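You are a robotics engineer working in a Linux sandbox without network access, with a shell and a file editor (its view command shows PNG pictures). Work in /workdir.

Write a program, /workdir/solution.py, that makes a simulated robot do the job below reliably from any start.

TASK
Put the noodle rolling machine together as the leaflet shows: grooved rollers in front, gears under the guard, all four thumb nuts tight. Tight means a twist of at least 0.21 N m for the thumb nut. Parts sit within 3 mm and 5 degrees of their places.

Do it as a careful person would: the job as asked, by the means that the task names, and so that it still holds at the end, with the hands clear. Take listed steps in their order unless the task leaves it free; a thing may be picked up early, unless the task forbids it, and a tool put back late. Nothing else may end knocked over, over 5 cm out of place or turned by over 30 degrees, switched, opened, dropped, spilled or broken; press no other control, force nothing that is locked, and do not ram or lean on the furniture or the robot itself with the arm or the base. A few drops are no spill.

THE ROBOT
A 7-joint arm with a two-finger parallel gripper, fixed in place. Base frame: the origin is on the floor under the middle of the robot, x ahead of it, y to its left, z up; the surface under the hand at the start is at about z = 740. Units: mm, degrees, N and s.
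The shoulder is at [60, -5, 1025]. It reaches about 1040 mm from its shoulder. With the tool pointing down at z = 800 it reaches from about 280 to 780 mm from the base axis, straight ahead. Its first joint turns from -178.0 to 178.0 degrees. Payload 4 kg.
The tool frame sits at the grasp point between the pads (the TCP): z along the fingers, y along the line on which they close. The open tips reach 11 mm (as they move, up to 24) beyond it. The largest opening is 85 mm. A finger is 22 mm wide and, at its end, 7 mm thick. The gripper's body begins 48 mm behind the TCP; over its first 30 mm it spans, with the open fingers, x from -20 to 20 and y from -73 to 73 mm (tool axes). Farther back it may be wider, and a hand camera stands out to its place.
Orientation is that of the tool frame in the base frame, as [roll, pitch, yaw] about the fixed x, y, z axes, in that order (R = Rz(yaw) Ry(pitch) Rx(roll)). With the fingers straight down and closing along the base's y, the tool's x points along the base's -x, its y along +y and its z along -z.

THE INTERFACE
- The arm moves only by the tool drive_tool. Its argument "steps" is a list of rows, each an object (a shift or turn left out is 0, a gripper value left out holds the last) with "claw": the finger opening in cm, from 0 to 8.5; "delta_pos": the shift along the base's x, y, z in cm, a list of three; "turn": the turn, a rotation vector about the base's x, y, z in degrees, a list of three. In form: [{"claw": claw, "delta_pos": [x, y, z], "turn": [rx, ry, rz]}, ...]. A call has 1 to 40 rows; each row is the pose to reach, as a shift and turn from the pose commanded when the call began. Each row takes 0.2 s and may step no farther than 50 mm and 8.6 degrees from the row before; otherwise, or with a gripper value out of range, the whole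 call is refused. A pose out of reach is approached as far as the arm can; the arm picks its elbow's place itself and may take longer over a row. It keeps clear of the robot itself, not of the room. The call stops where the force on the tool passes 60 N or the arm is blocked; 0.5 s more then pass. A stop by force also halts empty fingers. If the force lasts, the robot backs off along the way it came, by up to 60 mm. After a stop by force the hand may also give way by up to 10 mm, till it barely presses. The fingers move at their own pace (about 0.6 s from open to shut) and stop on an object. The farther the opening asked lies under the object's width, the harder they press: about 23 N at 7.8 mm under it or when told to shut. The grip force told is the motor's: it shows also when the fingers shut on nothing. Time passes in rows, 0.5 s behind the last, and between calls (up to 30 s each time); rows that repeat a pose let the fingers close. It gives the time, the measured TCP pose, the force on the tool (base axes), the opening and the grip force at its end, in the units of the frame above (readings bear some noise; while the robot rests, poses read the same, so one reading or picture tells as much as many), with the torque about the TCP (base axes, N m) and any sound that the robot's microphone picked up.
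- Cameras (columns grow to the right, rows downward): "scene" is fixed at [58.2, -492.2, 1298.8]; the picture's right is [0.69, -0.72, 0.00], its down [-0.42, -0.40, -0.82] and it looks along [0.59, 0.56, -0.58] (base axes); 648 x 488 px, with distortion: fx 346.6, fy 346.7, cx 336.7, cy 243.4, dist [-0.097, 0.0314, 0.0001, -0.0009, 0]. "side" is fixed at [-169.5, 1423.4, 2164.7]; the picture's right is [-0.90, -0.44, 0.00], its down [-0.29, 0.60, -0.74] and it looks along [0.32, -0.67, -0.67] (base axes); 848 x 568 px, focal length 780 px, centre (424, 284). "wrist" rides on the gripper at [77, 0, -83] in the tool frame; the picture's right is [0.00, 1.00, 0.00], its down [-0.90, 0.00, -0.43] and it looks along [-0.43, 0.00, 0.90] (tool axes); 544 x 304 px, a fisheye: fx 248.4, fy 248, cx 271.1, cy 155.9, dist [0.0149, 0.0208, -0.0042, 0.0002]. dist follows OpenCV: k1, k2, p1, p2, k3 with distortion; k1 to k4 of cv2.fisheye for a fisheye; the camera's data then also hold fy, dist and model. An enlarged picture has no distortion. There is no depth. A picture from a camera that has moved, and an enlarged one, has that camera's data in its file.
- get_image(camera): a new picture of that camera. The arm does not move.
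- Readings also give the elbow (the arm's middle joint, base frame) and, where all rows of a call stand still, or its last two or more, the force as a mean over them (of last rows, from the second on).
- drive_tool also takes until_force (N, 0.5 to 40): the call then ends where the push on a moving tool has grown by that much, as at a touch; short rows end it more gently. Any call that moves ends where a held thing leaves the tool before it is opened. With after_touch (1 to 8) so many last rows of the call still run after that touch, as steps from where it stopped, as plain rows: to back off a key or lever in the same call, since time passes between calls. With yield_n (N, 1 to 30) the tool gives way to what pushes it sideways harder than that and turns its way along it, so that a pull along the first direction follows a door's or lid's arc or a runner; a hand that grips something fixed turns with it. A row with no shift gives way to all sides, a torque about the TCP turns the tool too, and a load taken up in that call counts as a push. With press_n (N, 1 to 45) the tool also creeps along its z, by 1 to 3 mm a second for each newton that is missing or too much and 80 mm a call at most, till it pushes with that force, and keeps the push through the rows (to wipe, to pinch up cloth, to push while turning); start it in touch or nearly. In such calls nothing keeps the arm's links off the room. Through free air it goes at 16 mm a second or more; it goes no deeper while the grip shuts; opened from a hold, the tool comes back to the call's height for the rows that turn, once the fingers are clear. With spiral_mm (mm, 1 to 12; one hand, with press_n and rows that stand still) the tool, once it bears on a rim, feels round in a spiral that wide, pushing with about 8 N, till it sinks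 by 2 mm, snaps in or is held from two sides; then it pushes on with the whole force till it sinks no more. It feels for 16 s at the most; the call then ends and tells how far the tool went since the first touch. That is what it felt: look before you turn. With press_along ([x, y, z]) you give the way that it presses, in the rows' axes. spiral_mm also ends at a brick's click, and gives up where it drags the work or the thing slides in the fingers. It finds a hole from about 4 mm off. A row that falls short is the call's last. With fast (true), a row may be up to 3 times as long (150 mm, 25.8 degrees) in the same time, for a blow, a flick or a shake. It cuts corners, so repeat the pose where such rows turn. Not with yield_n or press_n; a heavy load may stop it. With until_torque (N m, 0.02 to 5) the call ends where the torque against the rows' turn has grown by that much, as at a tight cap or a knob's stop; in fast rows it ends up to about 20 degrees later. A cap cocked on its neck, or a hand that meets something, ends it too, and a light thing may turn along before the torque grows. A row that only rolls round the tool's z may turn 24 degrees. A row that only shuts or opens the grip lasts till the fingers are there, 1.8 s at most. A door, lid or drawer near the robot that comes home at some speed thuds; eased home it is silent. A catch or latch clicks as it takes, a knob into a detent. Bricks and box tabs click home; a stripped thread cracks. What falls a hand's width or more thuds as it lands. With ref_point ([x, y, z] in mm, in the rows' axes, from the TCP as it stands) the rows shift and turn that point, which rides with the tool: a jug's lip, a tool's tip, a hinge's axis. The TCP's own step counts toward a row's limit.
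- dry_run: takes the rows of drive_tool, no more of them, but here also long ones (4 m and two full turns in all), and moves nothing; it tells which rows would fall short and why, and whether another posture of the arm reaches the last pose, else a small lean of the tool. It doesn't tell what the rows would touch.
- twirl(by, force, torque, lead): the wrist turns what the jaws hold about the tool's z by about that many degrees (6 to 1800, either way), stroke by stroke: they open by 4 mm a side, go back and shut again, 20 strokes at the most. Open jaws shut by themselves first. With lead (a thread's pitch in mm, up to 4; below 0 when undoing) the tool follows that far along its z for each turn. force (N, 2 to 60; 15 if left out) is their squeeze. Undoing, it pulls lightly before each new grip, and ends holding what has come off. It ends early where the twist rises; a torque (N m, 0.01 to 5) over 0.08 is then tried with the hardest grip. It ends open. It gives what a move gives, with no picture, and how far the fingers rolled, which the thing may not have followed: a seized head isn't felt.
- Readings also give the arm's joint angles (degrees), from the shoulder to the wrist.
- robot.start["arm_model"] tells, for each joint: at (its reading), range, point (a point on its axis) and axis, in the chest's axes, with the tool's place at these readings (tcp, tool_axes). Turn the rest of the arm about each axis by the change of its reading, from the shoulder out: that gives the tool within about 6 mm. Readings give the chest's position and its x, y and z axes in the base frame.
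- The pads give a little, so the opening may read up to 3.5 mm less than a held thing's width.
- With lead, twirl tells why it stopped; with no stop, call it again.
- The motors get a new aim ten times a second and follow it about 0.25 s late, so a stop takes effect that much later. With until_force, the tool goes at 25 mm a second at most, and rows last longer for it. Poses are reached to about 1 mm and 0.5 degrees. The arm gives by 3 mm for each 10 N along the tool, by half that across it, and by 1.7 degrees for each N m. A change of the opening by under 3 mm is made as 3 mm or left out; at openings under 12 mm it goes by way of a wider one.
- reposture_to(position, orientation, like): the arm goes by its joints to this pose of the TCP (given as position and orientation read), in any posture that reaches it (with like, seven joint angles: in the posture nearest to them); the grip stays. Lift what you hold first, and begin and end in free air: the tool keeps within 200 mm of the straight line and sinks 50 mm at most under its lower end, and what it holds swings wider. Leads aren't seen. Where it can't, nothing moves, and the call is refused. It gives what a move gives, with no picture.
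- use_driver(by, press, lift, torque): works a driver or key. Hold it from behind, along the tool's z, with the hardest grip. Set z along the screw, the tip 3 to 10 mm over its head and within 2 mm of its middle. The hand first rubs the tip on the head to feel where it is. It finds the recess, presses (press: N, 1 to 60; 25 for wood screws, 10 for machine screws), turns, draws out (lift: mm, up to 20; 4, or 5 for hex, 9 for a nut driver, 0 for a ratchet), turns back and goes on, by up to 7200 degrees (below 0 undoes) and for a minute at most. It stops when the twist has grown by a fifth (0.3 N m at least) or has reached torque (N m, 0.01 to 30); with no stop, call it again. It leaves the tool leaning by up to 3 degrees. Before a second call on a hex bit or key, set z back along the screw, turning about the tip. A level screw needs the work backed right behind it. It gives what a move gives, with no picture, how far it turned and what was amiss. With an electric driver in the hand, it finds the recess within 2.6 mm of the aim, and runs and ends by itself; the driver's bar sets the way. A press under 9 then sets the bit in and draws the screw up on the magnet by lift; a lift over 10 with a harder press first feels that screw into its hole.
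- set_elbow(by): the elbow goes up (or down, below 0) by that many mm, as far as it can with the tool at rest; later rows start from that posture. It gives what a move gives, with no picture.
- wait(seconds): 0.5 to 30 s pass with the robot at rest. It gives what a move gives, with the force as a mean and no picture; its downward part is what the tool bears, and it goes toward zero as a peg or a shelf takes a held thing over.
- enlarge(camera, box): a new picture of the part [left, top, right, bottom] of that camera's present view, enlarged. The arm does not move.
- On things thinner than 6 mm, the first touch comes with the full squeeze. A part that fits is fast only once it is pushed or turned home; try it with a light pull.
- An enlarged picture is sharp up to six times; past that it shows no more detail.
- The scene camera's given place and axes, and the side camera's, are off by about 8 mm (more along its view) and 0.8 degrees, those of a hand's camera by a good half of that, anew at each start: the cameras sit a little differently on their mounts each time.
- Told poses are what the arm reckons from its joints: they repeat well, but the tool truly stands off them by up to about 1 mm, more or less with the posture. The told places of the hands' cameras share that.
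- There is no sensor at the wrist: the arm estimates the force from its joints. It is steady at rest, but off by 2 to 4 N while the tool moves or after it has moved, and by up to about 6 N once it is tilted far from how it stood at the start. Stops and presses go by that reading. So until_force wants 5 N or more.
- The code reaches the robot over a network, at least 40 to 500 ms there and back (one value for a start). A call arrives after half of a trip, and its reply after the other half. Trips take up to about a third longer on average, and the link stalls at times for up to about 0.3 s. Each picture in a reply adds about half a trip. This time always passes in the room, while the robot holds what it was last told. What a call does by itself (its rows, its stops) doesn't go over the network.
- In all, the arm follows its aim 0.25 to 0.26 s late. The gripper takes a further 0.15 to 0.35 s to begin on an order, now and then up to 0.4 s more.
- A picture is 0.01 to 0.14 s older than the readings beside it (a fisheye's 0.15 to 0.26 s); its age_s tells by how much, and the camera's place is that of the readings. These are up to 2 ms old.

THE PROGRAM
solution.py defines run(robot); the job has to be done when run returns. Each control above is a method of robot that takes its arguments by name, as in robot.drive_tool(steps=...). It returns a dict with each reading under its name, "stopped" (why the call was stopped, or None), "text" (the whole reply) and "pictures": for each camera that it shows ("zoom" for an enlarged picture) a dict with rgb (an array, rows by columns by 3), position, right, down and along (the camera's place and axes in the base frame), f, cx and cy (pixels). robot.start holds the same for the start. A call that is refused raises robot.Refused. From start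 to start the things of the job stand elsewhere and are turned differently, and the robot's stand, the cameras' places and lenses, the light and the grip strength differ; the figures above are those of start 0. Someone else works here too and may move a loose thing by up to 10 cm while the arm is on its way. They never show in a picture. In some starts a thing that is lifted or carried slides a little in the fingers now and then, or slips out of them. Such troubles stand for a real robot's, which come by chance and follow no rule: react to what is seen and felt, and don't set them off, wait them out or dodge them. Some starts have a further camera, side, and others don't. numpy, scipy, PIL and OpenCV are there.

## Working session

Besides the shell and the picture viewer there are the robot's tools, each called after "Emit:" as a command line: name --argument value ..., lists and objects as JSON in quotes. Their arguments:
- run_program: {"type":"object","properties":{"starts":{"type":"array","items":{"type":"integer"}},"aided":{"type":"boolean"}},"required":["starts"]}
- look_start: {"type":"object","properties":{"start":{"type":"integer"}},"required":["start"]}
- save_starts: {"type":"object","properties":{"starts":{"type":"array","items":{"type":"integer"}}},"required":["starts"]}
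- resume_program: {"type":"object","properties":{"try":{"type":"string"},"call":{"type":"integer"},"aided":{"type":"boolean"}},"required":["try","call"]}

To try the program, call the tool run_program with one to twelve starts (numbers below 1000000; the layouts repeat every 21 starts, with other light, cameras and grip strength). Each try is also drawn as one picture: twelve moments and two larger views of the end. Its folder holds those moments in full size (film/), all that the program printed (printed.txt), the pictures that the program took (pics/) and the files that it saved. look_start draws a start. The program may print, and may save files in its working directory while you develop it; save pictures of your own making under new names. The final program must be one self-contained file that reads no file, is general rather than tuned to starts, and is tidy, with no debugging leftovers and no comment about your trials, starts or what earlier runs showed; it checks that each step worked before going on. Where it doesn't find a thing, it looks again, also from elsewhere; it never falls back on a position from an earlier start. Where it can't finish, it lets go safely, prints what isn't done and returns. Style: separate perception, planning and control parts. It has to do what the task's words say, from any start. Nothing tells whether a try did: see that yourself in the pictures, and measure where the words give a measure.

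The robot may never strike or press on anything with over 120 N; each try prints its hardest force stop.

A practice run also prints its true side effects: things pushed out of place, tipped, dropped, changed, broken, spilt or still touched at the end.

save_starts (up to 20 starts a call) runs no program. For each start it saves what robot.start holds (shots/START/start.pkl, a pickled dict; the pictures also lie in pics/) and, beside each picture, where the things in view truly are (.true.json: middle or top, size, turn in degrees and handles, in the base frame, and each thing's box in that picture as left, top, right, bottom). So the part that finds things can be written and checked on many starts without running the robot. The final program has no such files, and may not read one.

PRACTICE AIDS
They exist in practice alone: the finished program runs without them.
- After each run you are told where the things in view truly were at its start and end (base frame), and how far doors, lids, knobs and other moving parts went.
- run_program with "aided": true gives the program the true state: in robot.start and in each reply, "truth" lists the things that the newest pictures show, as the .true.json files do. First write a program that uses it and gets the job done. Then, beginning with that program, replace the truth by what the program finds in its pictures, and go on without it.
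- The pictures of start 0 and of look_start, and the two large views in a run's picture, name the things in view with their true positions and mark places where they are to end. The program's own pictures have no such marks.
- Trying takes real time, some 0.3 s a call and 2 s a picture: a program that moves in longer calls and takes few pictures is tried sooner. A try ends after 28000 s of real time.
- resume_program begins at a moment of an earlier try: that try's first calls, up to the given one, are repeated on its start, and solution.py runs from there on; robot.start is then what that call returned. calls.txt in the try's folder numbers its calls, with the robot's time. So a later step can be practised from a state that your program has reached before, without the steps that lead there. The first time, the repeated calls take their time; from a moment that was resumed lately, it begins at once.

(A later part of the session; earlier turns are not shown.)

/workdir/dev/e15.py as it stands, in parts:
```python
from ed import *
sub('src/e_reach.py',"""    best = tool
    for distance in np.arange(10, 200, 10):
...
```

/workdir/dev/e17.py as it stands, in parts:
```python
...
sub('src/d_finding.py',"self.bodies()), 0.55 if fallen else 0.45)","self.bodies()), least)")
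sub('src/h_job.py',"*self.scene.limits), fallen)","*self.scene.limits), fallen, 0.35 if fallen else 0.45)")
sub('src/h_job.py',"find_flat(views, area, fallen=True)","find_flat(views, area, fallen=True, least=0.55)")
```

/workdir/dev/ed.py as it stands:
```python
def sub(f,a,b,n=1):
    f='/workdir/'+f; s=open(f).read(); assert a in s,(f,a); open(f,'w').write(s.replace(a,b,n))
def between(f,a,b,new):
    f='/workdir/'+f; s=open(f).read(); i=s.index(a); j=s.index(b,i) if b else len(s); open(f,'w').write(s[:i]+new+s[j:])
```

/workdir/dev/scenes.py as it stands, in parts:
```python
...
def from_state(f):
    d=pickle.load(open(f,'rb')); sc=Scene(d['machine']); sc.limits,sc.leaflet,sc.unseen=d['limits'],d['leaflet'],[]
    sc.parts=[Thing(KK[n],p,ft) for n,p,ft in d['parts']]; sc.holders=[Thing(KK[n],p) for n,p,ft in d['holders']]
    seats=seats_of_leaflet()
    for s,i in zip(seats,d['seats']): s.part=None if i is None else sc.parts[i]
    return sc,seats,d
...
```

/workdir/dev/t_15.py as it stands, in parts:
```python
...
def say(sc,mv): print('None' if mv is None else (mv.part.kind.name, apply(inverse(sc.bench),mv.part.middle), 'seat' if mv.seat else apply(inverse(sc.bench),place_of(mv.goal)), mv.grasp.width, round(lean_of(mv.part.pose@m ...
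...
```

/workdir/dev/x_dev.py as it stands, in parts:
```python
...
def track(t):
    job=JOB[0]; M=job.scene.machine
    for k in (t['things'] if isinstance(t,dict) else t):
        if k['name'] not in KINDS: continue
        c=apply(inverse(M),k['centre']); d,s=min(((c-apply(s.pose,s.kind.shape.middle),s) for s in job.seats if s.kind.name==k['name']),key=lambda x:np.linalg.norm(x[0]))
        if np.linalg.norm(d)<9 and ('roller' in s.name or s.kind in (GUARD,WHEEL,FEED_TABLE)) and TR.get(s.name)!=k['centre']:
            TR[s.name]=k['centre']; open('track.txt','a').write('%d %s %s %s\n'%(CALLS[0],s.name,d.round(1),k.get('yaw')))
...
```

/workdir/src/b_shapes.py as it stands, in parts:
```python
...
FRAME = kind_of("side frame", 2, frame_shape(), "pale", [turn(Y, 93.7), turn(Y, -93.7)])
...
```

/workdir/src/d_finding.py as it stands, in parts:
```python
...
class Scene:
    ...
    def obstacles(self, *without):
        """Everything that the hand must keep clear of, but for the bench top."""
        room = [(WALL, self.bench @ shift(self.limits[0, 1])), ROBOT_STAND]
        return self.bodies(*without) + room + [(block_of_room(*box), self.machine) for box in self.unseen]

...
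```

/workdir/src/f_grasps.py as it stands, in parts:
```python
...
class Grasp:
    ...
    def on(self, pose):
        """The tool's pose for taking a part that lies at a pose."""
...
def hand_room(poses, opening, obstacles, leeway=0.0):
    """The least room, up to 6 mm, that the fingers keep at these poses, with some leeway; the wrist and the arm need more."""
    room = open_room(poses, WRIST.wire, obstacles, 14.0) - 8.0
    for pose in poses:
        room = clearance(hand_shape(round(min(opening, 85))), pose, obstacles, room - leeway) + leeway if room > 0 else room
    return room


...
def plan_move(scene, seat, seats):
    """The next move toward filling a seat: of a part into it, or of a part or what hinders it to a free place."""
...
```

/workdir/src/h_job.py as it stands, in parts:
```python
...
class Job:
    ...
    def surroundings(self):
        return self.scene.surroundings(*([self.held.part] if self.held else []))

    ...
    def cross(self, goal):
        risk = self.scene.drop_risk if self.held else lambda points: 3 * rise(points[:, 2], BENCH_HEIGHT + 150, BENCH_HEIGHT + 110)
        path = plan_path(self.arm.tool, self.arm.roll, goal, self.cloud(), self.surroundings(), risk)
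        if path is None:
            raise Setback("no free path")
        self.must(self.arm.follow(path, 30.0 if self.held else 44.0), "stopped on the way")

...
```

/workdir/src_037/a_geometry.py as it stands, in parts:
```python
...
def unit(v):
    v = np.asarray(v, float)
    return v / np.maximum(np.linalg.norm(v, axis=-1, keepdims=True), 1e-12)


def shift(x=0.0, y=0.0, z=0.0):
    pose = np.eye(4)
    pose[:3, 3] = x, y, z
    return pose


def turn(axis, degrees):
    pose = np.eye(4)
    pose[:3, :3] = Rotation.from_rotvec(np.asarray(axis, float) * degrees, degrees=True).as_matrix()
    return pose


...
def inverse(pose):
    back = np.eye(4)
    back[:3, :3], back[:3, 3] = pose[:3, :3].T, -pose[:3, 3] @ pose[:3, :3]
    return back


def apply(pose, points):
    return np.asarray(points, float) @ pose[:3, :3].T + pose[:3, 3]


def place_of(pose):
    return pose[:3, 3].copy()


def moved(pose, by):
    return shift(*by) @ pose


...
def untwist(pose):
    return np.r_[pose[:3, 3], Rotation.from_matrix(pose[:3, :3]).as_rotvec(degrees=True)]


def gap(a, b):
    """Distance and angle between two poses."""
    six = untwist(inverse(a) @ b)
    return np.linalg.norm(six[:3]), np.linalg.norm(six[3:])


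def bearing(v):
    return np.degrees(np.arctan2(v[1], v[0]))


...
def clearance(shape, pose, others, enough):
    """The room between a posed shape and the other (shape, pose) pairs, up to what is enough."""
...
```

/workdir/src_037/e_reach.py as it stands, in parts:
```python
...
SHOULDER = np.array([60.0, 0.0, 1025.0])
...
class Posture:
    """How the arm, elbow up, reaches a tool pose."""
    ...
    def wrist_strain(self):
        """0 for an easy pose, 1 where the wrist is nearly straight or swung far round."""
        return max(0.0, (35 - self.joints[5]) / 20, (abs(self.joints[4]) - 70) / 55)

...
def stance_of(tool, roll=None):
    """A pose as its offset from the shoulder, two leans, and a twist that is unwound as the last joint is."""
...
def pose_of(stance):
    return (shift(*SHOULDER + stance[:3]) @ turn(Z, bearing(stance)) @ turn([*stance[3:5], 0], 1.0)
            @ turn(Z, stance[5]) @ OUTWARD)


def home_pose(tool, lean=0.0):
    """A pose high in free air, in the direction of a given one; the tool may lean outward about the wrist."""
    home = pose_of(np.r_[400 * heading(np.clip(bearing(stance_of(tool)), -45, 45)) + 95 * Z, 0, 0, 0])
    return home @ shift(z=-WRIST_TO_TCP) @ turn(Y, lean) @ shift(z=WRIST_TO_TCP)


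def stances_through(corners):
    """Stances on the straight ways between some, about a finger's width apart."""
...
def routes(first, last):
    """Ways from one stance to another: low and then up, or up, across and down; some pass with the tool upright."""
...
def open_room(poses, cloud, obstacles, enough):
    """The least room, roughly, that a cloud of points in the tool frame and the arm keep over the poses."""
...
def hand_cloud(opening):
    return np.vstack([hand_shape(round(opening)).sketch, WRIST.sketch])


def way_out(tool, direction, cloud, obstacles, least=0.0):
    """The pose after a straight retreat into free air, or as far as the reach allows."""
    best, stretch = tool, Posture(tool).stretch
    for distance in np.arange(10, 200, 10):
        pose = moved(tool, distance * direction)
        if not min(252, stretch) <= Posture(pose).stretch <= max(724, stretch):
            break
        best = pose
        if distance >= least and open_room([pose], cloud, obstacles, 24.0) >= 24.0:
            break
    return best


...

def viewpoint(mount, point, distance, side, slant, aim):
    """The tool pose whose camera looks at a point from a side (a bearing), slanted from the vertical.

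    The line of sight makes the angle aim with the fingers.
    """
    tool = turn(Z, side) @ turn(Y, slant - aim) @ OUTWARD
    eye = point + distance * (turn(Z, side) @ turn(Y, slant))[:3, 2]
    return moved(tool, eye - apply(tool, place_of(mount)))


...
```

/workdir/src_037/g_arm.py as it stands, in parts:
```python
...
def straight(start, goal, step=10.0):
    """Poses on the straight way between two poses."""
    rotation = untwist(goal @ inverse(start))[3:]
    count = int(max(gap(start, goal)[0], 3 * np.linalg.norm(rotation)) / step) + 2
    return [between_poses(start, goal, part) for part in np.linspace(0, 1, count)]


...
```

```bash
cd /workdir/runs/041_start37; cut -c1-200 log.txt | tail -50; tail -22 q.txt | cut -c1-200; ls s
```

```text
[78]   aimed [-0.08  0.28  0.21  0.15 -0.05  0.22]
[81]     push left -0.4 off [0.33 0.35 0.4 ] F [0.1 2.7 1.3] None
[84]   inspect 0.96 [ 0.14 -0.22 -0.09 -0.01  0.04  0.05]
[84] right frame <- side frame [591.58 472.57 787.54] seat w 18 32.0 lean 20 skew 0 t 188.1
[88]   see side frame 0.95 [ 0.87  0.4  -0.19 -0.02 -0.03 -0.15]
[90]   at grasp [-1.04 -0.63  0.25 -0.07  0.13 -0.1 ] None
[91]   closed 18.0 33.5 [-1.02 -0.34 -0.07 -0.17  0.13 -0.09] [-1.7  2.   3.6]
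[92] SETBACK no free path
[93] SETBACK no free path
[96]   hold 0.97 [-0.49 -0.13  0.25 -0.   -0.27  0.13] width 18.0 F [-2.4  0.7 -2.1]
[98]     push left -0.1 off [-0.31 -0.1   0.19] F [-1.2  0.9  3.4] None
[101]   see side frame 0.94 [-0.03 -0.38 -0.15 -0.    0.03  0.05]
[101] right frame <- side frame [592.12 473.21 787.2 ] seat w 18 32.0 lean 20 skew 0 t 216.4
[104]   see side frame 0.93 [ 0.02 -0.03 -0.03 -0.06  0.   -0.07]
[106]   at grasp [-0.28 -0.23  0.21  0.32 -0.31  0.27] None
[107]   closed 18.0 33.3 [-0.28 -0.22 -0.22  0.29 -0.31  0.18] [-1.   1.1  2.1]
[108] SETBACK no free path
[109] SETBACK no free path
[112]   hold 0.96 [ 0.16 -0.29 -0.26 -0.46  0.17 -0.11] width 18.0 F [-0.3  0.4 -2.2]
[114]     push left 0.1 off [-0.05  0.68 -0.09] F [-0.1  1.  -0.3] row 10: force
[117]   see side frame 0.92 [ 0.51 -0.04 -0.03 -0.    0.04 -0.11]
[117] right frame <- side frame [592.52 473.62 787.14] bench w 18 42.5 lean 10 skew 15 t 239.1
[118] SETBACK no free path
[119] right frame <- side frame [592.52 473.62 787.14] bench w 18 42.5 lean 10 skew 15 t 243.3
[120] SETBACK no free path
[121] right frame <- side frame [592.52 473.62 787.14] bench w 18 42.5 lean 10 skew 15 t 246.8
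[122] SETBACK no free path
[123] right frame <- side frame [592.52 473.62 787.14] bench w 18 42.5 lean 10 skew 15 t 250.2
[124] SETBACK no free path
[125] right frame <- side frame [592.52 473.62 787.14] bench w 18 42.5 lean 10 skew 15 t 253.7
[126] SETBACK no free path
[127] right frame <- side frame [592.52 473.62 787.14] bench w 18 42.5 lean 10 skew 15 t 257.2
[128] SETBACK no free path
[129] right frame <- side frame [592.52 473.62 787.14] bench w 18 42.5 lean 10 skew 15 t 260.6
[130] SETBACK no free path
[131] right frame <- side frame [592.52 473.62 787.14] bench w 18 42.5 lean 10 skew 15 t 264.2
[132] SETBACK no free path
[133] right frame <- side frame [592.52 473.62 787.14] bench w 18 42.5 lean 10 skew 15 t 267.6
[134] SETBACK no free path
[135] right frame <- side frame [592.52 473.62 787.14] bench w 18 42.5 lean 10 skew 15 t 271.1
[136] SETBACK no free path
[137] Traceback (most recent call last):
  File "solution.py", line 2518, in run
    save_state(job); job.fill(seat)
                     ~~~~~~~~^^^^^^
  File "solution.py", line 2396, in fill
    raise Impasse(f"the {seat.name} couldn't be fitted")
<run_path>.Impasse: the right frame couldn't be fitted

[141] TRUTH n=16 bias [-58.9 -91.3 -46.3] [('left frame', [59.1, 92.3, 45.9]), ('right bar', [372.0, 266.0, 746.0]), ('right frame', [592.0, 475.0, 787.0]), ('right bar', [537.0, 163.0, 746.0]), ('low
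116 drive_tool t=239.1 [585.1, 481.2, 851.2] [-179.5, 20.3, 137.6] q=[49.0, 72.3, -13.2, 20.7, 32.8, 90.2, 83.4] el=[327.1, 298.9, 1154.0] F=[-1.7, -0.2, 1.2] w=31.6 
118 drive_tool t=241.7 [585.1, 481.0, 851.4] [-179.5, 20.3, 137.6] q=[49.0, 72.3, -13.2, 20.8, 32.8, 90.2, 83.4] el=[327.1, 298.9, 1154.0] F=[-0.9, -0.8, 0.7] w=42.4 
119 drive_tool t=243.3 [585.1, 481.0, 851.3] [-179.5, 20.3, 137.6] q=[49.0, 72.3, -13.2, 20.8, 32.8, 90.2, 83.4] el=[327.1, 298.9, 1154.0] F=[-0.9, -0.8, 0.6] w=42.4 
120 drive_tool t=245.1 [585.1, 481.0, 851.4] [-179.5, 20.3, 137.6] q=[49.0, 72.3, -13.2, 20.8, 32.8, 90.2, 83.4] el=[327.1, 298.9, 1154.0] F=[-1.0, -0.7, 0.6] w=42.4 
121 drive_tool t=246.8 [585.1, 481.0, 851.4] [-179.5, 20.3, 137.6] q=[49.0, 72.3, -13.2, 20.8, 32.8, 90.2, 83.4] el=[327.1, 298.9, 1154.0] F=[-0.9, -0.7, 0.6] w=42.4 
122 drive_tool t=248.6 [585.1, 481.0, 851.3] [-179.5, 20.3, 137.6] q=[49.0, 72.3, -13.2, 20.8, 32.8, 90.2, 83.4] el=[327.1, 298.9, 1154.0] F=[-1.0, -0.7, 0.6] w=42.4 
123 drive_tool t=250.2 [585.1, 481.0, 851.4] [-179.5, 20.3, 137.6] q=[49.0, 72.3, -13.2, 20.8, 32.8, 90.2, 83.4] el=[327.1, 298.9, 1154.0] F=[-1.0, -0.7, 0.7] w=42.4 
124 drive_tool t=252.0 [585.1, 481.0, 851.4] [-179.5, 20.3, 137.6] q=[49.0, 72.3, -13.2, 20.8, 32.8, 90.2, 83.4] el=[327.1, 298.9, 1154.0] F=[-0.9, -0.7, 0.6] w=42.4 
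125 drive_tool t=253.7 [585.1, 481.0, 851.3] [-179.5, 20.3, 137.6] q=[49.0, 72.3, -13.2, 20.8, 32.8, 90.2, 83.4] el=[327.1, 298.9, 1154.0] F=[-1.0, -0.7, 0.6] w=42.4 
126 drive_tool t=255.5 [585.1, 481.0, 851.4] [-179.5, 20.3, 137.6] q=[49.0, 72.3, -13.2, 20.8, 32.8, 90.2, 83.4] el=[327.1, 298.9, 1154.0] F=[-1.0, -0.7, 0.5] w=42.4 
127 drive_tool t=257.2 [585.1, 481.0, 851.4] [-179.5, 20.3, 137.6] q=[49.0, 72.3, -13.2, 20.8, 32.8, 90.2, 83.4] el=[327.1, 298.9, 1154.0] F=[-0.9, -0.7, 0.6] w=42.4 
128 drive_tool t=258.9 [585.1, 481.0, 851.3] [-179.5, 20.3, 137.6] q=[49.0, 72.3, -13.2, 20.8, 32.8, 90.2, 83.4] el=[327.1, 298.9, 1154.0] F=[-1.0, -0.7, 0.5] w=42.4 
129 drive_tool t=260.6 [585.1, 481.0, 851.4] [-179.5, 20.3, 137.6] q=[49.0, 72.3, -13.2, 20.8, 32.8, 90.2, 83.4] el=[327.1, 298.9, 1154.0] F=[-0.9, -0.8, 0.6] w=42.4 
130 drive_tool t=262.4 [585.1, 481.0, 851.3] [-179.5, 20.3, 137.6] q=[49.0, 72.3, -13.2, 20.8, 32.8, 90.2, 83.4] el=[327.1, 298.9, 1154.0] F=[-1.0, -0.7, 0.6] w=42.4 
131 drive_tool t=264.2 [585.1, 481.0, 851.4] [-179.5, 20.3, 137.6] q=[49.0, 72.3, -13.2, 20.8, 32.8, 90.2, 83.4] el=[327.1, 298.9, 1154.0] F=[-1.0, -0.7, 0.6] w=42.4 
132 drive_tool t=266.0 [585.1, 481.0, 851.4] [-179.5, 20.3, 137.6] q=[49.0, 72.3, -13.2, 20.8, 32.8, 90.2, 83.4] el=[327.1, 298.9, 1154.0] F=[-0.9, -0.6, 0.6] w=42.4 
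133 drive_tool t=267.6 [585.1, 481.0, 851.4] [-179.5, 20.3, 137.6] q=[49.0, 72.3, -13.2, 20.8, 32.8, 90.2, 83.4] el=[327.1, 298.9, 1154.0] F=[-0.9, -0.6, 0.7] w=42.4 
134 drive_tool t=269.4 [585.1, 480.9, 851.4] [-179.5, 20.3, 137.6] q=[49.0, 72.3, -13.2, 20.8, 32.8, 90.2, 83.4] el=[327.1, 298.9, 1154.0] F=[-0.9, -0.7, 0.6] w=42.4 
135 drive_tool t=271.1 [585.1, 481.0, 851.4] [-179.5, 20.3, 137.6] q=[49.0, 72.3, -13.2, 20.8, 32.8, 90.2, 83.4] el=[327.1, 298.9, 1154.0] F=[-1.0, -0.6, 0.6] w=42.4 
136 drive_tool t=272.9 [585.1, 481.0, 851.3] [-179.5, 20.3, 137.6] q=[49.0, 72.3, -13.2, 20.8, 32.8, 90.2, 83.4] el=[327.1, 298.9, 1154.0] F=[-0.9, -0.7, 0.7] w=42.4 
137 drive_tool t=274.6 [585.1, 480.9, 851.4] [-179.5, 20.3, 137.6] q=[49.0, 72.3, -13.2, 20.8, 32.8, 90.2, 83.4] el=[327.1, 298.9, 1154.0] F=[-0.8, -0.6, 0.6] w=42.4 
138 drive_tool t=275.6 [585.1, 481.0, 851.4] [-179.5, 20.3, 137.6] q=[49.0, 72.3, -13.2, 20.8, 32.8, 90.2, 83.4] el=[327.1, 298.9, 1154.0] F=[-0.8, -0.7, 0.7] w=42.4 
41.pkl
84.pkl
```

View /workdir/runs/041_start37/film.png

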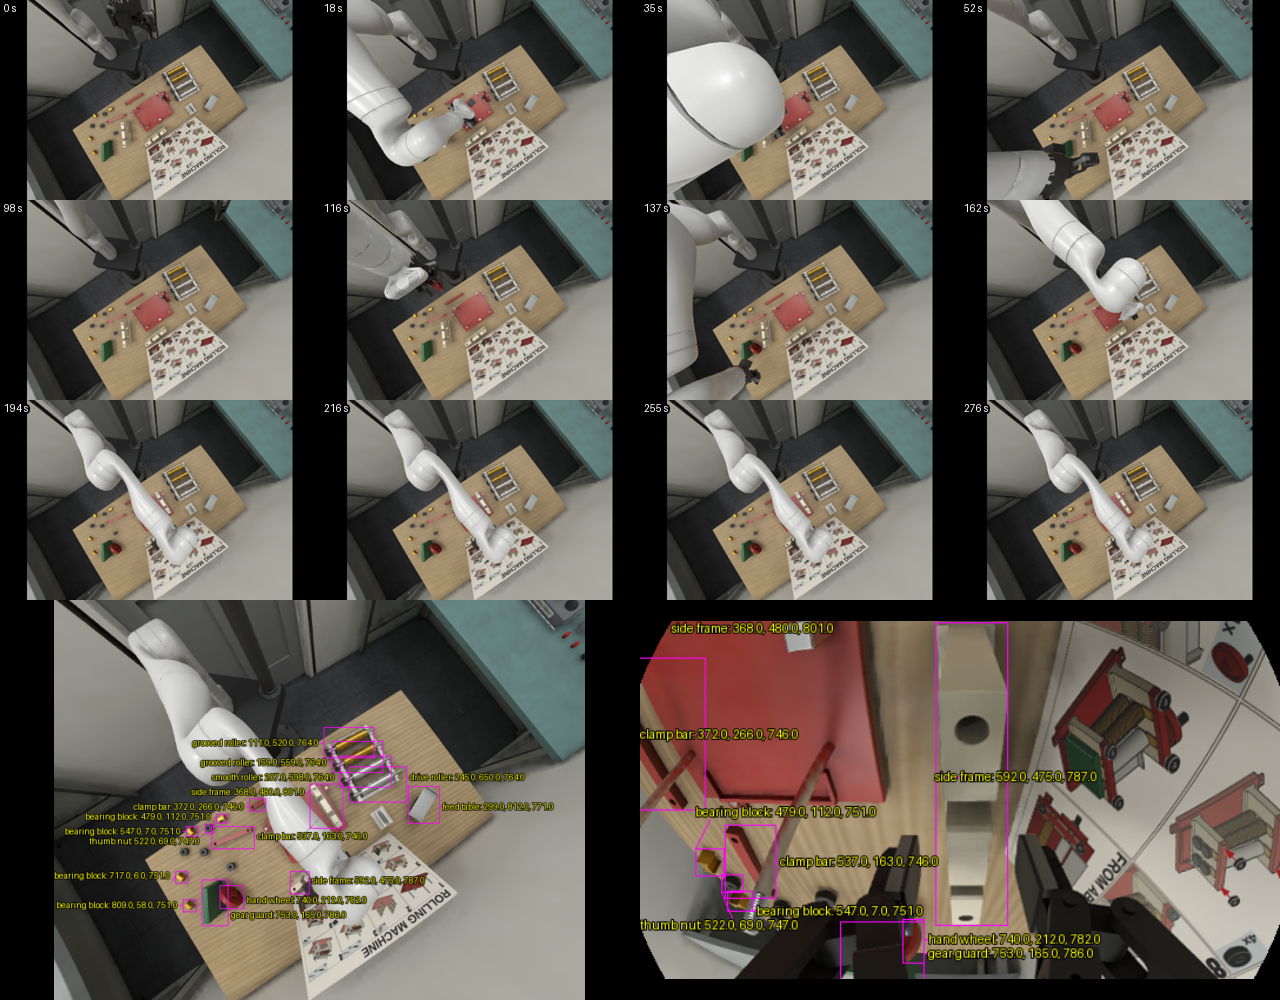

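```bash
cd /workdir/dev; cat > e21.py <<'E'
from ed import *
F='src/e_reach.py'
between(F,'def way_out(','def viewpoint(','''def within_reach(tool, longest, most):
    """The pose, leaned about the TCP by so many degrees at most if its wrist is too far from the shoulder."""
    posture, place = Posture(tool), place_of(tool)
    if posture.stretch <= longest or not most:
        return tool
    lever = np.cross(posture.wrist - place, unit(SHOULDER - posture.wrist))
    lean = np.degrees(1.1 * (posture.stretch - longest) / max(np.linalg.norm(lever), 1.0))
    return moved(turn(unit(lever), min(lean, most)) @ moved(tool, -place), place)


def way_out(tool, direction, cloud, obstacles, least=0.0):
    """The pose after a straight retreat into free air; at the end of the reach, the tool leans a little to get on."""
    best, stretch = tool, Posture(tool).stretch
    for distance in np.arange(10, 200, 10):
        pose = within_reach(moved(tool, distance * direction), max(720, stretch - 1), distance / 12)
        if not min(252, stretch) <= Posture(pose).stretch <= max(724, stretch):
            break
        best = pose
        if distance >= least and open_room([pose], cloud, obstacles, 24.0) >= 24.0:
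            break
    return best


def plan_path(start, roll, goal, cloud, obstacles, risk, lean):
    """The cheapest route that keeps clear of the obstacles, and if it can, of the wrist's dead point.

    The risk adds to the cost of a route's points. The tool may lean by so many more degrees to reach them.
    """
    ends = [Posture(start), Posture(goal)]
    wanted = min(open_room([pose], cloud, obstacles, 30.0) for pose in (start, goal)) - 2
    shortest, longest = min(250, ends[0].stretch - 14), max(722, *(end.stretch + 1 for end in ends))
    steepest, hardest = min(4, ends[0].joints[1] - 1), max(1.15, *(end.wrist_strain() + 0.05 for end in ends))
    ways = [stances_through(corners) for corners in routes(stance_of(start, roll), stance_of(goal))]
    costs = [len(way) + np.abs(np.diff(way[:, :3], axis=0)).sum() / 1000 + risk(SHOULDER + way[:, :3]).sum() for way in ways]
    best = (min(wanted - 3, 8), None)
    for k in np.unique(np.round(costs, 3), return_index=True)[1]:
        poses = [start] + [within_reach(pose_of(stance), longest - 2, lean) for stance in ways[k][1:-1]] + [goal]
        postures = [Posture(pose) for pose in poses]
        smooth = max(posture.wrist_strain() for posture in postures) < hardest
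        if (all(shortest < posture.stretch < longest and posture.joints[1] > steepest for posture in postures)
                and (smooth or best[0] < wanted) and open_room(poses[::5], cloud, obstacles, 30.0) >= best[0]):
            room = min(open_room(poses, cloud, obstacles, 30.0), wanted)
            if room == wanted and smooth:
                return poses
            best = max(best, (room, poses), key=lambda item: item[0])
    return best[1]


''')
sub('src/h_job.py','''        path = plan_path(self.arm.tool, self.arm.roll, goal, self.cloud(), self.surroundings(), risk)
''','''        paths = (plan_path(self.arm.tool, self.arm.roll, goal, self.cloud(), self.surroundings(), risk, lean) for lean in (0, 12))
        path = next(filter(None, paths), None)
''')
E
python e21.py; cat > t_37.py <<'E'
from t_all import *
sc,seats,d=from_state('/workdir/runs/041_start37/s/84.pkl'); seat=seats[1]
m=plan_move(sc,seat,seats); say(sc,m); part=m.part
tool=m.grasp.on(part.pose); hold=inverse(tool)@part.pose
cloud=np.vstack([hand_cloud(18),apply(hold,FRAME.shape.sketch)]); sur=sc.surroundings(part)
up=way_out(tool,Z,cloud,sur,20); print('lift',untwist(up@inverse(tool))[3:],place_of(up)-place_of(tool),Posture(tool).stretch,Posture(up).stretch,[round(Posture(p).stretch) for p in straight(tool,up)])
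print('room on lift',[round(float(clearance(FRAME.shape,p@hold,sc.obstacles(part),30)),1) for p in straight(tool,up)],[round(float(hand_room([p],18,sc.obstacles(part))),1) for p in straight(tool,up)])
goal=way_out(moved(m.goal@inverse(hold),(seat.travel+10)*Z),Z,cloud,sur)
for lean in (0,12):
    t=time.time(); p=plan_path(up,Posture(up).joints[6],goal,cloud,sur,sc.drop_risk,lean); print(lean,p and (len(p),open_room(p,cloud,sur,30)),'%.1fs'%(time.time()-t))
tool=shift(585.1,481,851.4); tool[:3,:3]=Rotation.from_euler('xyz',[-179.5,20.3,137.6],degrees=True).as_matrix()
cloud,sur=hand_cloud(42),sc.surroundings(); up=way_out(tool,-tool[:3,2],cloud,sur,20); print('out',place_of(up)-place_of(tool),gap(tool,up),[round(float(hand_room([p],32,sc.obstacles())),1) for p in straight(tool,up)])
for s in (tool,up):
  for lean in (0,12):
    p=plan_path(s,83.4,home_pose(s),cloud,sur,lambda P:0*P[:,0],lean); print(lean,p and (len(p),open_room(p,cloud,sur,30)))
E
export OMP_NUM_THREADS=1; timeout 500 python t_37.py; cd ../runs; for r in 041_start{38,36,30,20,25,18}; do echo == $r; awk '/feed table <-.*seat/{p=1} /gear guard <-/{p=0} p' $r/log.txt | grep -E "feed table <-|push left|SETBACK|inspect" | cut -c1-130; tail -1 $r/log.txt | cut -c1-250; done
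```

```text
('side frame', array([153.32, -83.18,  47.08]), 'seat', 18, 20, 20, array([ 0., -0.,  1.]), 0)
lift [0. 0. 0.] [ 0.  0. 30.] 713.5605893409495 717.9397736513829 [714, 715, 716, 718]
room on lift [24.1, 26.6, 26.6, 30.0] [6.0, 6.0, 6.0, 6.0]
0 None 0.6s
12 (25, np.float64(25.43308949530558)) 0.2s
out [-10.01   9.61  37.51] (np.float64(40.0), np.float64(1.9481236212948587)) [5.2, 5.1, 6.0, 6.0, 6.0, 6.0]
0 None
12 (30, np.float64(10.034355104458768))
0 (21, np.float64(21.14458234073956))
12 (31, np.float64(29.02595179311197))
== 041_start38
[577] feed table <- feed table [109.31 698.55 771.71] seat w 53 67.0 lean 0 skew 0 t 1438.6
[596]     push left -2.0 off [-0.97 -0.01  2.01] F [-0.8 -0.4 -0.3] None
[599]   inspect 0.93 [ 0.12 -0.1  -0.23 -0.   -0.02 -1.87]
[720] TRUTH n=16 bias [-0.1 -0.5 -0.9] [('lower rear roller', [-0.6, -2.4, 1.0])]
== 041_start36
[537] feed table <- feed table [514.13 252.89 769.98] seat w 53 67.0 lean 0 skew 0 t 1532.5
[555]     push left -0.3 off [-0.11 -0.08  0.34] F [-0.2 -0.8  1.5] None
[558]   inspect 0.85 [ 0.02 -0.88 -0.4   0.   -0.03  2.57]
[563]     push left -0.9 off [-0.94 -0.13 -0.59] F [ 0.1 -0.3 -0.7] None
[566]   inspect 0.83 [ 0.21 -0.63  0.01 -0.02  0.01 -0.15]
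[653] TRUTH n=16 bias [-0.7 -0.7  0.5] [('feed table', [-1.6, -0.5, -0.0])]
== 041_start30
[525] feed table <- feed table [255.89 689.32 770.43] seat w 53 67.0 lean 15 skew 0 t 1256.3
[541]     push left -0.6 off [-0.31 -0.66  0.52] F [ 0.8 -0.9  2.6] None
[544]   inspect 0.94 [ 0.31 -1.33 -0.56  0.01 -0.02  1.01]
[624] TRUTH n=17 bias [-0.5 -0.1  0.4] [('drive roller', [0.1, -3.5, -0.1])]
== 041_start20
[581] feed table <- feed table [582.42 -48.24 770.27] seat w 53 67.0 lean 0 skew 0 t 1475.2
[597]     push left -1.5 off [-0.33 -0.19  1.47] F [-0.4 -0.4  0.2] None
[600]   inspect 0.91 [-0.42 -0.07 -0.31  0.   -0.02  1.13]
[672] TRUTH n=16 bias [ 0.2 -0.4  0.2] []
== 041_start25
[540] feed table <- feed table [594.17 171.66 771.35] seat w 53 67.0 lean 0 skew 0 t 1543.7
[557]     push left -2.2 off [0.01 0.02 2.17] F [-1.8  0.1 -0.6] None
[560]   inspect 0.90 [-0.4  -0.55 -0.19  0.    0.02 -0.86]
[636] TRUTH n=16 bias [ 0.2 -0.3 -0.7] [('drive roller', [0.4, -3.1, 0.0])]
== 041_start18
[538] feed table <- feed table [506.03 -79.81 770.86] seat w 53 67.0 lean 0 skew 0 t 1289.7
[552]     push left -0.8 off [0.36 0.26 0.82] F [ 0.8 -2.8  3. ] None
[555]   inspect 0.89 [ 0.17 -0.14 -0.37  0.    0.05  0.45]
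[620] TRUTH n=16 bias [ 0.6  0.7 -0.5] []
```

```bash
cd /workdir/runs; for r in 041_start{30,25,38}; do echo == $r; grep -E "roller|wheel" $r/track.txt | cut -c1-70 | tr '\n' '|'; echo; grep -nE "<-" $r/log.txt | cut -d: -f2 | cut -d'<' -f1 | tr '\n' ' '; echo;  awk '/hand wheel <-.*seat/{p=1} p' $r/log.txt | tail -12 | cut -c1-160; done; grep -h "TRUTH" 03[2-9]_*/log.txt 041_*/log.txt | grep -v "n=1[0-9] bias \[ *-*[0-9][0-9]" | cut -c1-220
```

```text
== 041_start30
103 lower front roller [-0.5 -0.8  1.3] -45.0|104 lower front roller [-1.2 -0.1  1.3] -45.0|126 lower rear roller [ 0.3 -0.8  1.4] -45.0|147 upper front roller [ 0.2 -0.1  1.3] -45.0|148 upper front roller [-0.5 -0.8  1.3] -45.0|165 drive roller [ 0.3 -0.1  1.4] -45.0|451 upper front roller [-0.5 -0.8  0.3] -45.0|451 drive roller [ 0.3 -0.2  0.4] -45.0|512 upper front roller [ 0.2 -0.1  0.3] -45.0|541 drive roller [-1.2 -0.2  1.4] -45.0|596 drive roller [-0.4 -3.7  0.4] -45.0|596 hand wheel [0.1 6.  1.2] -45.0|597 hand wheel [0.1 6.  0.2] -45.0|605 hand wheel [-0.6 -1.8  0.2] -45.0|615 hand wheel [-0.6 -0.4  0.2] -45.0|617 hand wheel [-0.6  1.   0.2] -45.0|
[43] left frame  [60] right frame  [83] lower front roller  [106] lower rear roller  [129] upper front roller  [150] drive roller  [168] front left block  [187] rear left block  [203] front right block  [224] rear right block  [243] left bar  [266] right bar  [285] front left nut  [339] rear left nut  [409] front right nut  [467] rear right nut  [525] feed table  [544] gear guard  [579] hand wheel  
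[595]   aimed [-0.21 -0.24  0.09 -0.09 -0.    0.01]
[596]     push left -0.7 off [-0.35  0.65 -0.25] F [-3.1 -2.3 -1.9] None
[604]   home 16.0 -5.477723900186482 [-0.15 -0.8   0.17  0.16  0.2   0.03] [-1.4 -0.7  0.9]
[605]     push left -1.2 off [-0.14  1.22 -0.04] F [-1.5 -0.5  0.2] None
[605]     push left -1.2 off [-0.14  1.22 -0.04] F [-1.5 -0.5  0.2] None
[608]   inspect 0.71 [ 1.63 -0.12  0.12 -0.    0.01 -0.  ]
[614]   home 16.0 1.6256320310231902 [ 0.4  -0.12 -0.69  0.06 -0.2   0.03] [0.1 0.1 0.3]
[615]     push left 0.2 off [-0.1   0.16 -0.79] F [ 0.7 -0.3  0.2] None
[616]     push left 0.2 off [-0.1   0.16 -0.79] F [0.6 0.1 0.1] None
[619]   inspect 0.77 [-0.67  0.05  0.04  0.   -0.04  0.14]
[619] ALL DONE
[624] TRUTH n=17 bias [-0.5 -0.1  0.4] [('drive roller', [0.1, -3.5, -0.1])]
== 041_start25
99 lower front roller [ 0.6 -0.3  0.3] -45.0|121 lower rear roller [-0.  -0.3  0.4] -45.0|141 upper front roller [ 0.5 -0.3  0.3] -45.0|162 drive roller [-0.1 -1.2  0.4] -45.0|163 drive roller [ 0.7 -0.5  0.4] -45.0|456 upper front roller [ 0.5 -0.3 -0.7] -45.0|462 drive roller [ 0.7 -0.5 -0.6] -45.0|557 lower rear roller [-0.8 -1.1  0.4] -45.0|558 lower rear roller [-0.  -0.3  0.4] -45.0|558 drive roller [-0.8 -0.5  0.4] -45.0|559 lower rear roller [-0.8 -1.1  0.4] -45.0|559 drive roller [-0.1 -1.2  0.4] -45.0|618 lower rear roller [-0.  -0.3  0.4] -45.0|618 drive roller [ 0.6 -3.3  0.4] -45.0|618 hand wheel [0.8 5.6 1.4] -45.0|619 drive roller [ 0.6 -3.3 -0.6] -45.0|619 hand wheel [ 0.8  5.6 -0.6] -45.0|628 hand wheel [ 0.8 -0.  -0.6] -45.0|
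[40] left frame  [60] right frame  [81] lower front roller  [102] lower rear roller  [124] upper front roller  [144] drive roller  [165] front left block  [184] rear left block  [204] front right block  [222] rear right block  [238] rear right block  [255] left bar  [274] right bar  [296] front left nut  [356] rear left nut  [416] front right nut  [469] rear right nut  [523] feed table  [540] feed table  [560] gear guard  [575] gear guard  [602] hand wheel  
[607]   at grasp [ 0.23  0.72  0.19 -0.   -0.13  0.25] None
[608]   closed 16.0 33.9 [ 0.34  0.82 -0.01 -0.   -0.13  0.25] [-1.4 -0.3 -1.5]
[611]   hold 0.85 [-2.38 -0.16 -0.96  0.12  2.81 -0.11] width 16.0 F [-2.1  0.3 -0.6]
[612]   machine [ 0.21 -1.06  0.1  -0.01 -0.   -0.07]
[617]   aimed [ 0.13 -0.18 -0.27 -0.34 -0.22 -0.12]
[618]     push left 0.3 off [ 0.3  -0.35 -0.35] F [-0.4  0.1 -3.5] None
[627]   home 16.0 -5.461586961811989 [ 0.23  0.46  0.2   0.    0.2  -0.03] [-0.8 -0.9 -0.4]
[628]     push left -0.2 off [0.29 0.16 0.3 ] F [-1.9  0.  -0.8] None
[628]     push left -0.2 off [0.29 0.16 0.3 ] F [-1.9  0.  -0.8] None
[631]   inspect 0.75 [ 0.   -1.62 -0.3   0.01 -0.   -0.01]
[631] ALL DONE
[636] TRUTH n=16 bias [ 0.2 -0.3 -0.7] [('drive roller', [0.4, -3.1, 0.0])]
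== 041_start38
106 lower front roller [-0.1 -0.  -0. ] -45.0|141 lower rear roller [ 0.7 -0.1  0.1] -45.0|160 upper front roller [-0.2 -0.  -0. ] -45.0|216 drive roller [-0.1 -0.2  0. ] -45.0|217 lower rear roller [-0.  -0.8  0.1] -45.0|217 drive roller [0.7 0.5 0. ] -45.0|344 upper front roller [-0.2 -1.4 -0. ] -45.0|344 lower front roller [-0.1 -1.4 -0. ] -45.0|344 lower rear roller [-0.  -2.2  0.1] -45.0|344 drive roller [ 0.7 -0.9  0.1] -45.0|506 upper front roller [-0.2 -1.4 -1. ] -45.0|506 lower rear roller [-0.7 -2.9  0.1] -45.0|596 drive roller [ 0.7 -0.9 -0.9] -45.0|597 lower rear roller [-0.  -2.2  0.1] -45.0|597 drive roller [-0.8 -0.9  0. ] -45.0|598 lower rear roller [-0.7 -2.9  0.1] -45.0|700 drive roller [ 0.7 -0.9 -0.9] -45.0|700 hand wheel [ 0.7  3.8 -1. ] -45.0|710 drive roller [ 0.7 -0.9  0.1] -45.0|711 hand wheel [ 0.7  1.  -0. ] -45.0|712 hand wheel [ 0.7 -0.4 -0. ] -45.0|713 drive roller [ 0.7 -0.9 -0.9] -45.0|713 hand wheel [ 0.7 -0.4 -1. ] -45.0|
[40] left frame  [54] left frame  [72] right frame  [91] lower front roller  [109] lower rear roller  [122] lower rear roller  [144] upper front roller  [163] drive roller  [186] drive roller  [202] drive roller  [219] front left block  [238] rear left block  [256] front right block  [278] rear right block  [293] rear right block  [309] left bar  [328] right bar  [346] front left nut  [405] rear left nut  [465] front right nut  [519] rear right nut  [577] feed table  [599] gear guard  [613] gear guard  [645] hand wheel  [649] hand wheel  [662] hand wheel  [683] hand wheel  
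[689]   at grasp [-0.01  0.5   0.12 -0.04  0.03 -0.18] None
[690]   closed 15.8 43.8 [-0.04  0.5  -0.08 -0.14  0.03 -0.18] [-1.6 -0.2 -1.3]
[693]   hold 0.95 [-0.33  0.05 -0.27  0.25 -0.04 -0.01] width 15.8 F [-1.  -1.7 -3.3]
[694]   machine [-0.55 -0.83 -0.17 -0.01 -0.    0.56]
[699]   aimed [-0.17 -0.32 -0.09  0.32  0.17  0.39]
[700]     push left -0.9 off [ 0.49  0.89 -0.8 ] F [-1.4 -0.8 -0.9] None
[710]   home 15.8 -4.123163070891324 [-0.17  1.02  0.49  0.08 -0.1  -0.16] [-0.4  0.3 -3.2]
[711]     push left 0.2 off [ 0.33 -0.21  0.29] F [-1.5  0.8 -2.6] None
[712]     push left -0.6 off [0.4  0.57 0.19] F [-1.9  0.4 -3. ] None
[715]   inspect 0.74 [ 0.33 -0.66 -0.08  0.   -0.03  0.08]
[715] ALL DONE
[720] TRUTH n=16 bias [-0.1 -0.5 -0.9] [('lower rear roller', [-0.6, -2.4, 1.0])]
[629] TRUTH n=16 bias [-0.1 -0.2  0.1] [('front left block', [-1.8, -0.2, -0.1])]
[593] TRUTH n=16 bias [-0.7  1.3 -0. ] []
[624] TRUTH n=17 bias [-0.2 -0.4 -1.7] [('gear guard', [-0.0, 2.2, 0.0])]
[648] TRUTH n=16 bias [ 0.2  0.2 -0.3] [('gear guard', [1.3, 1.6, -0.1])]
[306] TRUTH n=16 bias [-0.2 -0.2 -0.1] [('left bar', [321.0, 639.0, 794.0]), ('gear guard', [769.0, 382.0, 786.0]), ('feed table', [235.0, 844.0, 771.0]), ('hand wheel', [236.0, 605.0, 754.0]), ('front right nut', [508.0
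[602] TRUTH n=16 bias [-0.2 -0.1  0.5] [('lower rear roller', [1.1, -1.1, 1.0])]
[695] TRUTH n=16 bias [ 0.3  0.3 -0.2] []
[680] TRUTH n=16 bias [-0.6 -0.5 -0.4] []
[774] TRUTH n=16 bias [-0.  -0.9 -0.4] [('lower rear roller', [-0.1, 1.6, 1.0])]
[198] TRUTH n=16 bias [ -1.9 -37.9 -45.5] [('right frame', [1.7, 37.4, 46.1]), ('right bar', [386.0, -15.0, 746.0]), ('left frame', [1.5, 37.4, 46.0]), ('right bar', [460.0, -164.0, 746.0]), ('lower front roller', [394.0
[799] TRUTH n=16 bias [-0.5  0.3  0.3] [('gear guard', [565.0, -279.0, 786.0]), ('feed table', [770.0, 547.0, 771.0]), ('hand wheel', [666.0, 430.0, 786.0])]
[629] TRUTH n=16 bias [-0.2 -0.4  0.5] []
[676] TRUTH n=16 bias [-0.7 -0.1  0. ] []
[599] TRUTH n=16 bias [-0.5  0.3  0.3] [('gear guard', [565.0, -279.0, 786.0]), ('feed table', [770.0, 547.0, 771.0]), ('hand wheel', [666.0, 430.0, 786.0])]
[769] TRUTH n=16 bias [-0.5  0.3  0.3] [('gear guard', [0.1, 2.2, 0.0])]
[626] TRUTH n=16 bias [-0.3 -0.4  0.6] []
[656] TRUTH n=16 bias [ 1.2 -0.6 -0.3] []
[179] TRUTH n=16 bias [ -0.3  -0.4 -45.7] [('right frame', [0.3, 0.5, 46.0]), ('right bar', [389.0, 184.0, 746.0]), ('left frame', [-0.4, 0.2, 45.9]), ('right bar', [502.0, 110.0, 746.0]), ('upper front roller', [0.6, 0.
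[697] TRUTH n=16 bias [-0.  -0.1 -0.1] [('gear guard', [-1.4, 1.2, 0.0])]
[634] TRUTH n=16 bias [ 0.4  1.  -0.5] [('hand wheel', [966.0, 426.0, 782.0])]
[664] TRUTH n=16 bias [ 0.5  1.2 -0.2] []
[639] TRUTH n=16 bias [-0.   0.5 -0.7] []
[639] TRUTH n=16 bias [-0.9 -0.1  0.4] []
[620] TRUTH n=16 bias [ 0.6  0.7 -0.5] []
[672] TRUTH n=16 bias [ 0.2 -0.4  0.2] []
[636] TRUTH n=16 bias [ 0.2 -0.3 -0.7] [('drive roller', [0.4, -3.1, 0.0])]
[624] TRUTH n=17 bias [-0.5 -0.1  0.4] [('drive roller', [0.1, -3.5, -0.1])]
[653] TRUTH n=16 bias [-0.7 -0.7  0.5] [('feed table', [-1.6, -0.5, -0.0])]
[720] TRUTH n=16 bias [-0.1 -0.5 -0.9] [('lower rear roller', [-0.6, -2.4, 1.0])]
```

```bash
cd /workdir/dev; cat > t_ax.py <<'E'
from scenes import *
import re
def true_machine(M):
    yaw=round(bearing(M[:3,0])/45)*45; R=turn(Z,yaw); c=apply(inverse(R),place_of(M)); c[:2]=np.round(c[:2]/50)*50; c[2]=754
    return R@shift(*c)
for R in sorted(glob.glob('/workdir/runs/0[2-9]*')):
    if not os.path.exists(R+'/track.txt') or not glob.glob(R+'/s/*.pkl'): continue
    M=from_state(glob.glob(R+'/s/*.pkl')[0])[0].machine; T=true_machine(M); off=apply(inverse(T),place_of(M))
    first,last={}, {}
    for l in open(R+'/track.txt'):
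        m=re.match(r'(\d+) (.*?) \[(.*?)\]',l); d=np.array(m[3].split(),float)+off
        if abs(d[2])<1.6: last[m[2]]=d; first.setdefault(m[2],d)
    if 'hand wheel' in last: print(R[14:].ljust(12),'bias',off.round(1),'|',' '.join('%s %4.1f>%4.1f'%(''.join(w[0] for w in k.split()),first[k][1],last[k][1]) for k in last if 'roller' in k),'|',' '.join('%s %.1f'%(k.split()[1],np.linalg.norm(last[k])) for k in last if 'roller' not in k))
E
export OMP_NUM_THREADS=1; timeout 500 python t_ax.py; sed -n '/^\[328\]/,/^\[346\]/p' ../runs/041_start38/log.txt | cut -c1-170;  sed -n '/^\[579\]/,/^\[596\]/p' ../runs/041_start30/log.txt | cut -c1-170
```

```text
027_start0   bias [-0.1  0.1  0.1] | lfr -0.1>-0.1 lrr  1.1> 1.1 ufr  0.9> 0.9 dr  1.1> 1.1 | table 0.3 guard 1.4 wheel 1.0
027_start14  bias [ 0.1  0.2 -0. ] | lfr  0.1> 0.1 lrr -0.2>-0.2 ufr -1.0>-1.0 dr -0.3>-0.3 | table 0.5 guard 2.3 wheel 0.8
027_start17  bias [-0.8  0.7 -0.2] | lfr  0.2> 0.2 lrr -1.3> 0.8 ufr  0.2>-0.5 dr  0.7> 0.7 | table 0.7 guard 3.4 wheel 1.5
027_start18  bias [-0.8 -0.7  0.5] | lfr -0.0>-0.0 lrr  1.0> 1.0 ufr -0.0>-0.0 dr  1.0> 1.0 | table 1.1 guard 3.4 wheel 1.3
027_start4   bias [-0.3  0.6 -0.3] | lfr  0.1> 0.1 lrr -0.4>-0.4 ufr  0.2> 0.2 dr  0.2>-0.5 | table 1.4 guard 2.2 wheel 1.2
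030_start6   bias [ 0.5 -0.1 -0.3] | lfr  0.3> 0.3 ufr -0.4>-0.4 lrr -0.3>-0.3 dr  1.0> 1.0 | table 1.1 guard 1.7 wheel 0.3
032_start1   bias [ 0.5  0.4 -0.1] | lfr -0.1>-0.1 lrr  1.2> 1.2 ufr -0.1>-0.1 dr  1.2> 1.2 | table 1.1 guard 1.4 wheel 1.0
032_start10  bias [ 0.4 -1.4  0. ] | lfr  0.0> 0.0 lrr  0.2> 0.2 ufr  0.0> 0.7 dr  0.8> 0.1 | table 0.8 guard 0.7 wheel 0.7
032_start3   bias [0.2 0.4 1.7] | lfr  0.0> 0.0 lrr  1.0> 0.0 ufr  1.0> 1.0 dr  1.0> 1.0 | table 1.0 guard 2.2 wheel 0.9
032_start7   bias [-0.7 -0.4  0.4] | lfr -0.5>-0.5 lrr -0.6>-0.6 ufr -1.3>-0.6 dr  0.7> 0.7 | table 1.4 guard 1.6 wheel 1.5
032_start9   bias [ 0.3 -0.  -0.5] | lfr -0.4>-0.4 lrr -1.9>-1.2 ufr -0.4>-0.4 dr  0.1> 0.1 | table 0.8 guard 1.0 wheel 1.3
033_start15  bias [-0.  -0.1  0.2] | lfr  0.9> 0.9 lrr  0.2> 0.2 ufr -0.5>-0.5 dr -0.0>-0.7 | table 0.3 guard 0.7 wheel 1.4
033_start23  bias [0.5 0.5 0.4] | lfr  0.0> 0.0 lrr  0.0> 0.0 ufr  0.0> 0.0 dr  1.0> 0.0 | table 1.4 guard 1.7 wheel 1.0
033_start26  bias [-0.1  0.8  0.4] | lfr  0.9> 0.9 lrr  0.1> 1.5 ufr  0.2>-0.5 dr  1.4> 0.7 | table 0.9 guard 1.3 wheel 0.4
033_start34  bias [ 0.2  0.4 -0.4] | lfr  0.0> 0.0 lrr  1.0> 1.0 ufr  0.0> 0.0 dr  1.0> 1.0 | table 0.1 guard 1.2 wheel 0.9
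033_start8   bias [0.7 0.4 0.1] | lfr -0.5>-0.5 lrr  0.3> 0.3 ufr  0.2> 0.2 dr  0.2>-0.5 | table 1.3 guard 1.4 wheel 0.5
035_start33  bias [ 0.5 -0.3 -0.3] | lfr  0.0> 0.0 ufr  0.0> 0.0 lrr  0.1> 0.1 dr  1.1> 0.1 | table 0.1 guard 2.3 wheel 1.1
036_start32  bias [ 0.3  0.5 -0.5] | lfr -0.0>-0.0 lrr  0.1> 0.1 ufr -0.0>-0.0 dr  1.1> 0.1 | table 1.2 guard 1.3 wheel 0.8
039_start29  bias [-1.   0.6  0.4] | lfr  0.2> 0.2 lrr -0.4>-0.4 ufr -0.5>-0.5 dr  0.3> 0.3 | table 1.0 guard 1.5 wheel 0.3
039_start31  bias [0.1 0.3 0.1] | lfr -0.6> 0.2 lrr -0.5> 0.2 ufr  0.2>-0.5 dr  0.0> 0.0 | table 0.9 guard 1.9 wheel 1.2
039_start41  bias [-0.7 -1.4  0.4] | lfr -0.1>-0.1 lrr -1.1>-1.1 ufr  0.8> 0.8 dr  0.9> 0.9 | table 1.1 guard 1.1 wheel 0.6
039_start46  bias [-0.2 -0.4  0.8] | lfr  0.8> 0.8 lrr -0.4>-0.4 ufr  0.2> 0.2 dr -1.3>-1.3 | table 0.9 guard 1.1 wheel 0.9
039_start49  bias [ 0.6  0.3 -0.3] | lfr  0.8> 0.8 lrr  0.2> 0.2 ufr -0.5> 0.2 dr  0.8> 0.8 | table 0.9 guard 1.4 wheel 1.0
041_start18  bias [-0.8 -0.7  0.6] | lfr -0.0>-0.0 lrr  1.0> 1.0 ufr -0.0>-0.0 dr  1.0>-0.0 | table 0.2 guard 1.2 wheel 0.4
041_start20  bias [-0.1  0.4 -0.2] | lfr  1.1> 0.1 lrr -0.1>-0.1 ufr  0.0> 0.1 dr  0.9> 0.9 | table 0.8 guard 1.3 wheel 0.7
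041_start25  bias [ 0.  -0.2  0.7] | lfr -0.5>-0.5 lrr -0.5>-0.5 ufr -0.5>-0.5 dr -1.4>-3.5 | table 0.7 guard 0.7 wheel 0.9
041_start30  bias [ 0.2  0.4 -0.3] | lfr -0.4> 0.3 lrr -0.4>-0.4 ufr  0.3> 0.3 dr  0.3>-3.3 | table 0.9 guard 2.0 wheel 1.5
041_start36  bias [ 1.   0.9 -0.5] | lfr -0.5>-0.5 lrr  0.2> 0.9 ufr  0.9> 0.9 dr  2.2> 0.7 | table 1.3 guard 1.2 wheel 0.8
041_start38  bias [0.  0.2 1. ] | lfr  0.2>-1.2 lrr  0.1>-2.7 ufr  0.2>-1.2 dr  0.0>-0.7 | table 0.4 guard 0.7 wheel 0.7
[328]   inspect 0.92 [ 0.41 -1.13 -0.05  0.    0.   -0.  ]
[328] right bar <- clamp bar [433.47 193.94 746.91] seat w 17.8 31.8 lean 0 skew 0 t 703.9
[331]   see clamp bar 0.98 [ 0.17  0.33 -0.11 -0.06 -0.    0.01]
[333]   at grasp [-0.51  0.04  0.51  0.19  0.15  0.03] None
[334]   closed 18.0 43.6 [-0.29 -0.16 -0.69  0.19  0.15  0.03] [-0.7 -0.4 -0.9]
[337]   hold 1.03 [ 0.22 -0.11 -0.23 -0.08  0.08 -0.29] width 18.0 F [-0.1 -1.4 -3.3]
[338]   machine [-0.2   0.08  0.1  -0.03 -0.05 -0.1 ]
[342]   aimed [-0.03 -0.06 -0.22  0.11  0.18 -0.24]
[343]     push left 0.7 off [ 0.79  0.16 -0.69] F [-1.8 -0.8  3.9] None
[346]   inspect 0.94 [ 0.43 -0.12 -0.07  0.01  0.   -0.11]
[579]   inspect 0.99 [-1.41 -1.18 -0.11 -0.    0.01  0.32]
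[579] hand wheel <- hand wheel [474.89 815.46 780.27] seat w 16 30.0 lean 58 skew 0 t 1349.9
[583]   see hand wheel 0.81 [ 0.32 -1.07  0.93  0.24 -0.03  0.04]
[585]   at grasp [-0.17  0.18  0.12  0.08  0.09  0.21] None
[586]   closed 16.0 20.2 [0.02 0.08 0.05 0.08 0.09 0.21] [ 2.9 -1.8 -0.8]
[590]   hold 0.93 [-1.29  0.09 -0.39 -0.22  1.12  0.04] width 16.0 F [-1.  -1.2 -1. ]
[591]   machine [ 0.27  0.13  0.06 -0.02 -0.   -0.15]
[595]   aimed [-0.21 -0.24  0.09 -0.09 -0.    0.01]
[596]     push left -0.7 off [-0.35  0.65 -0.25] F [-3.1 -2.3 -1.9] None
```

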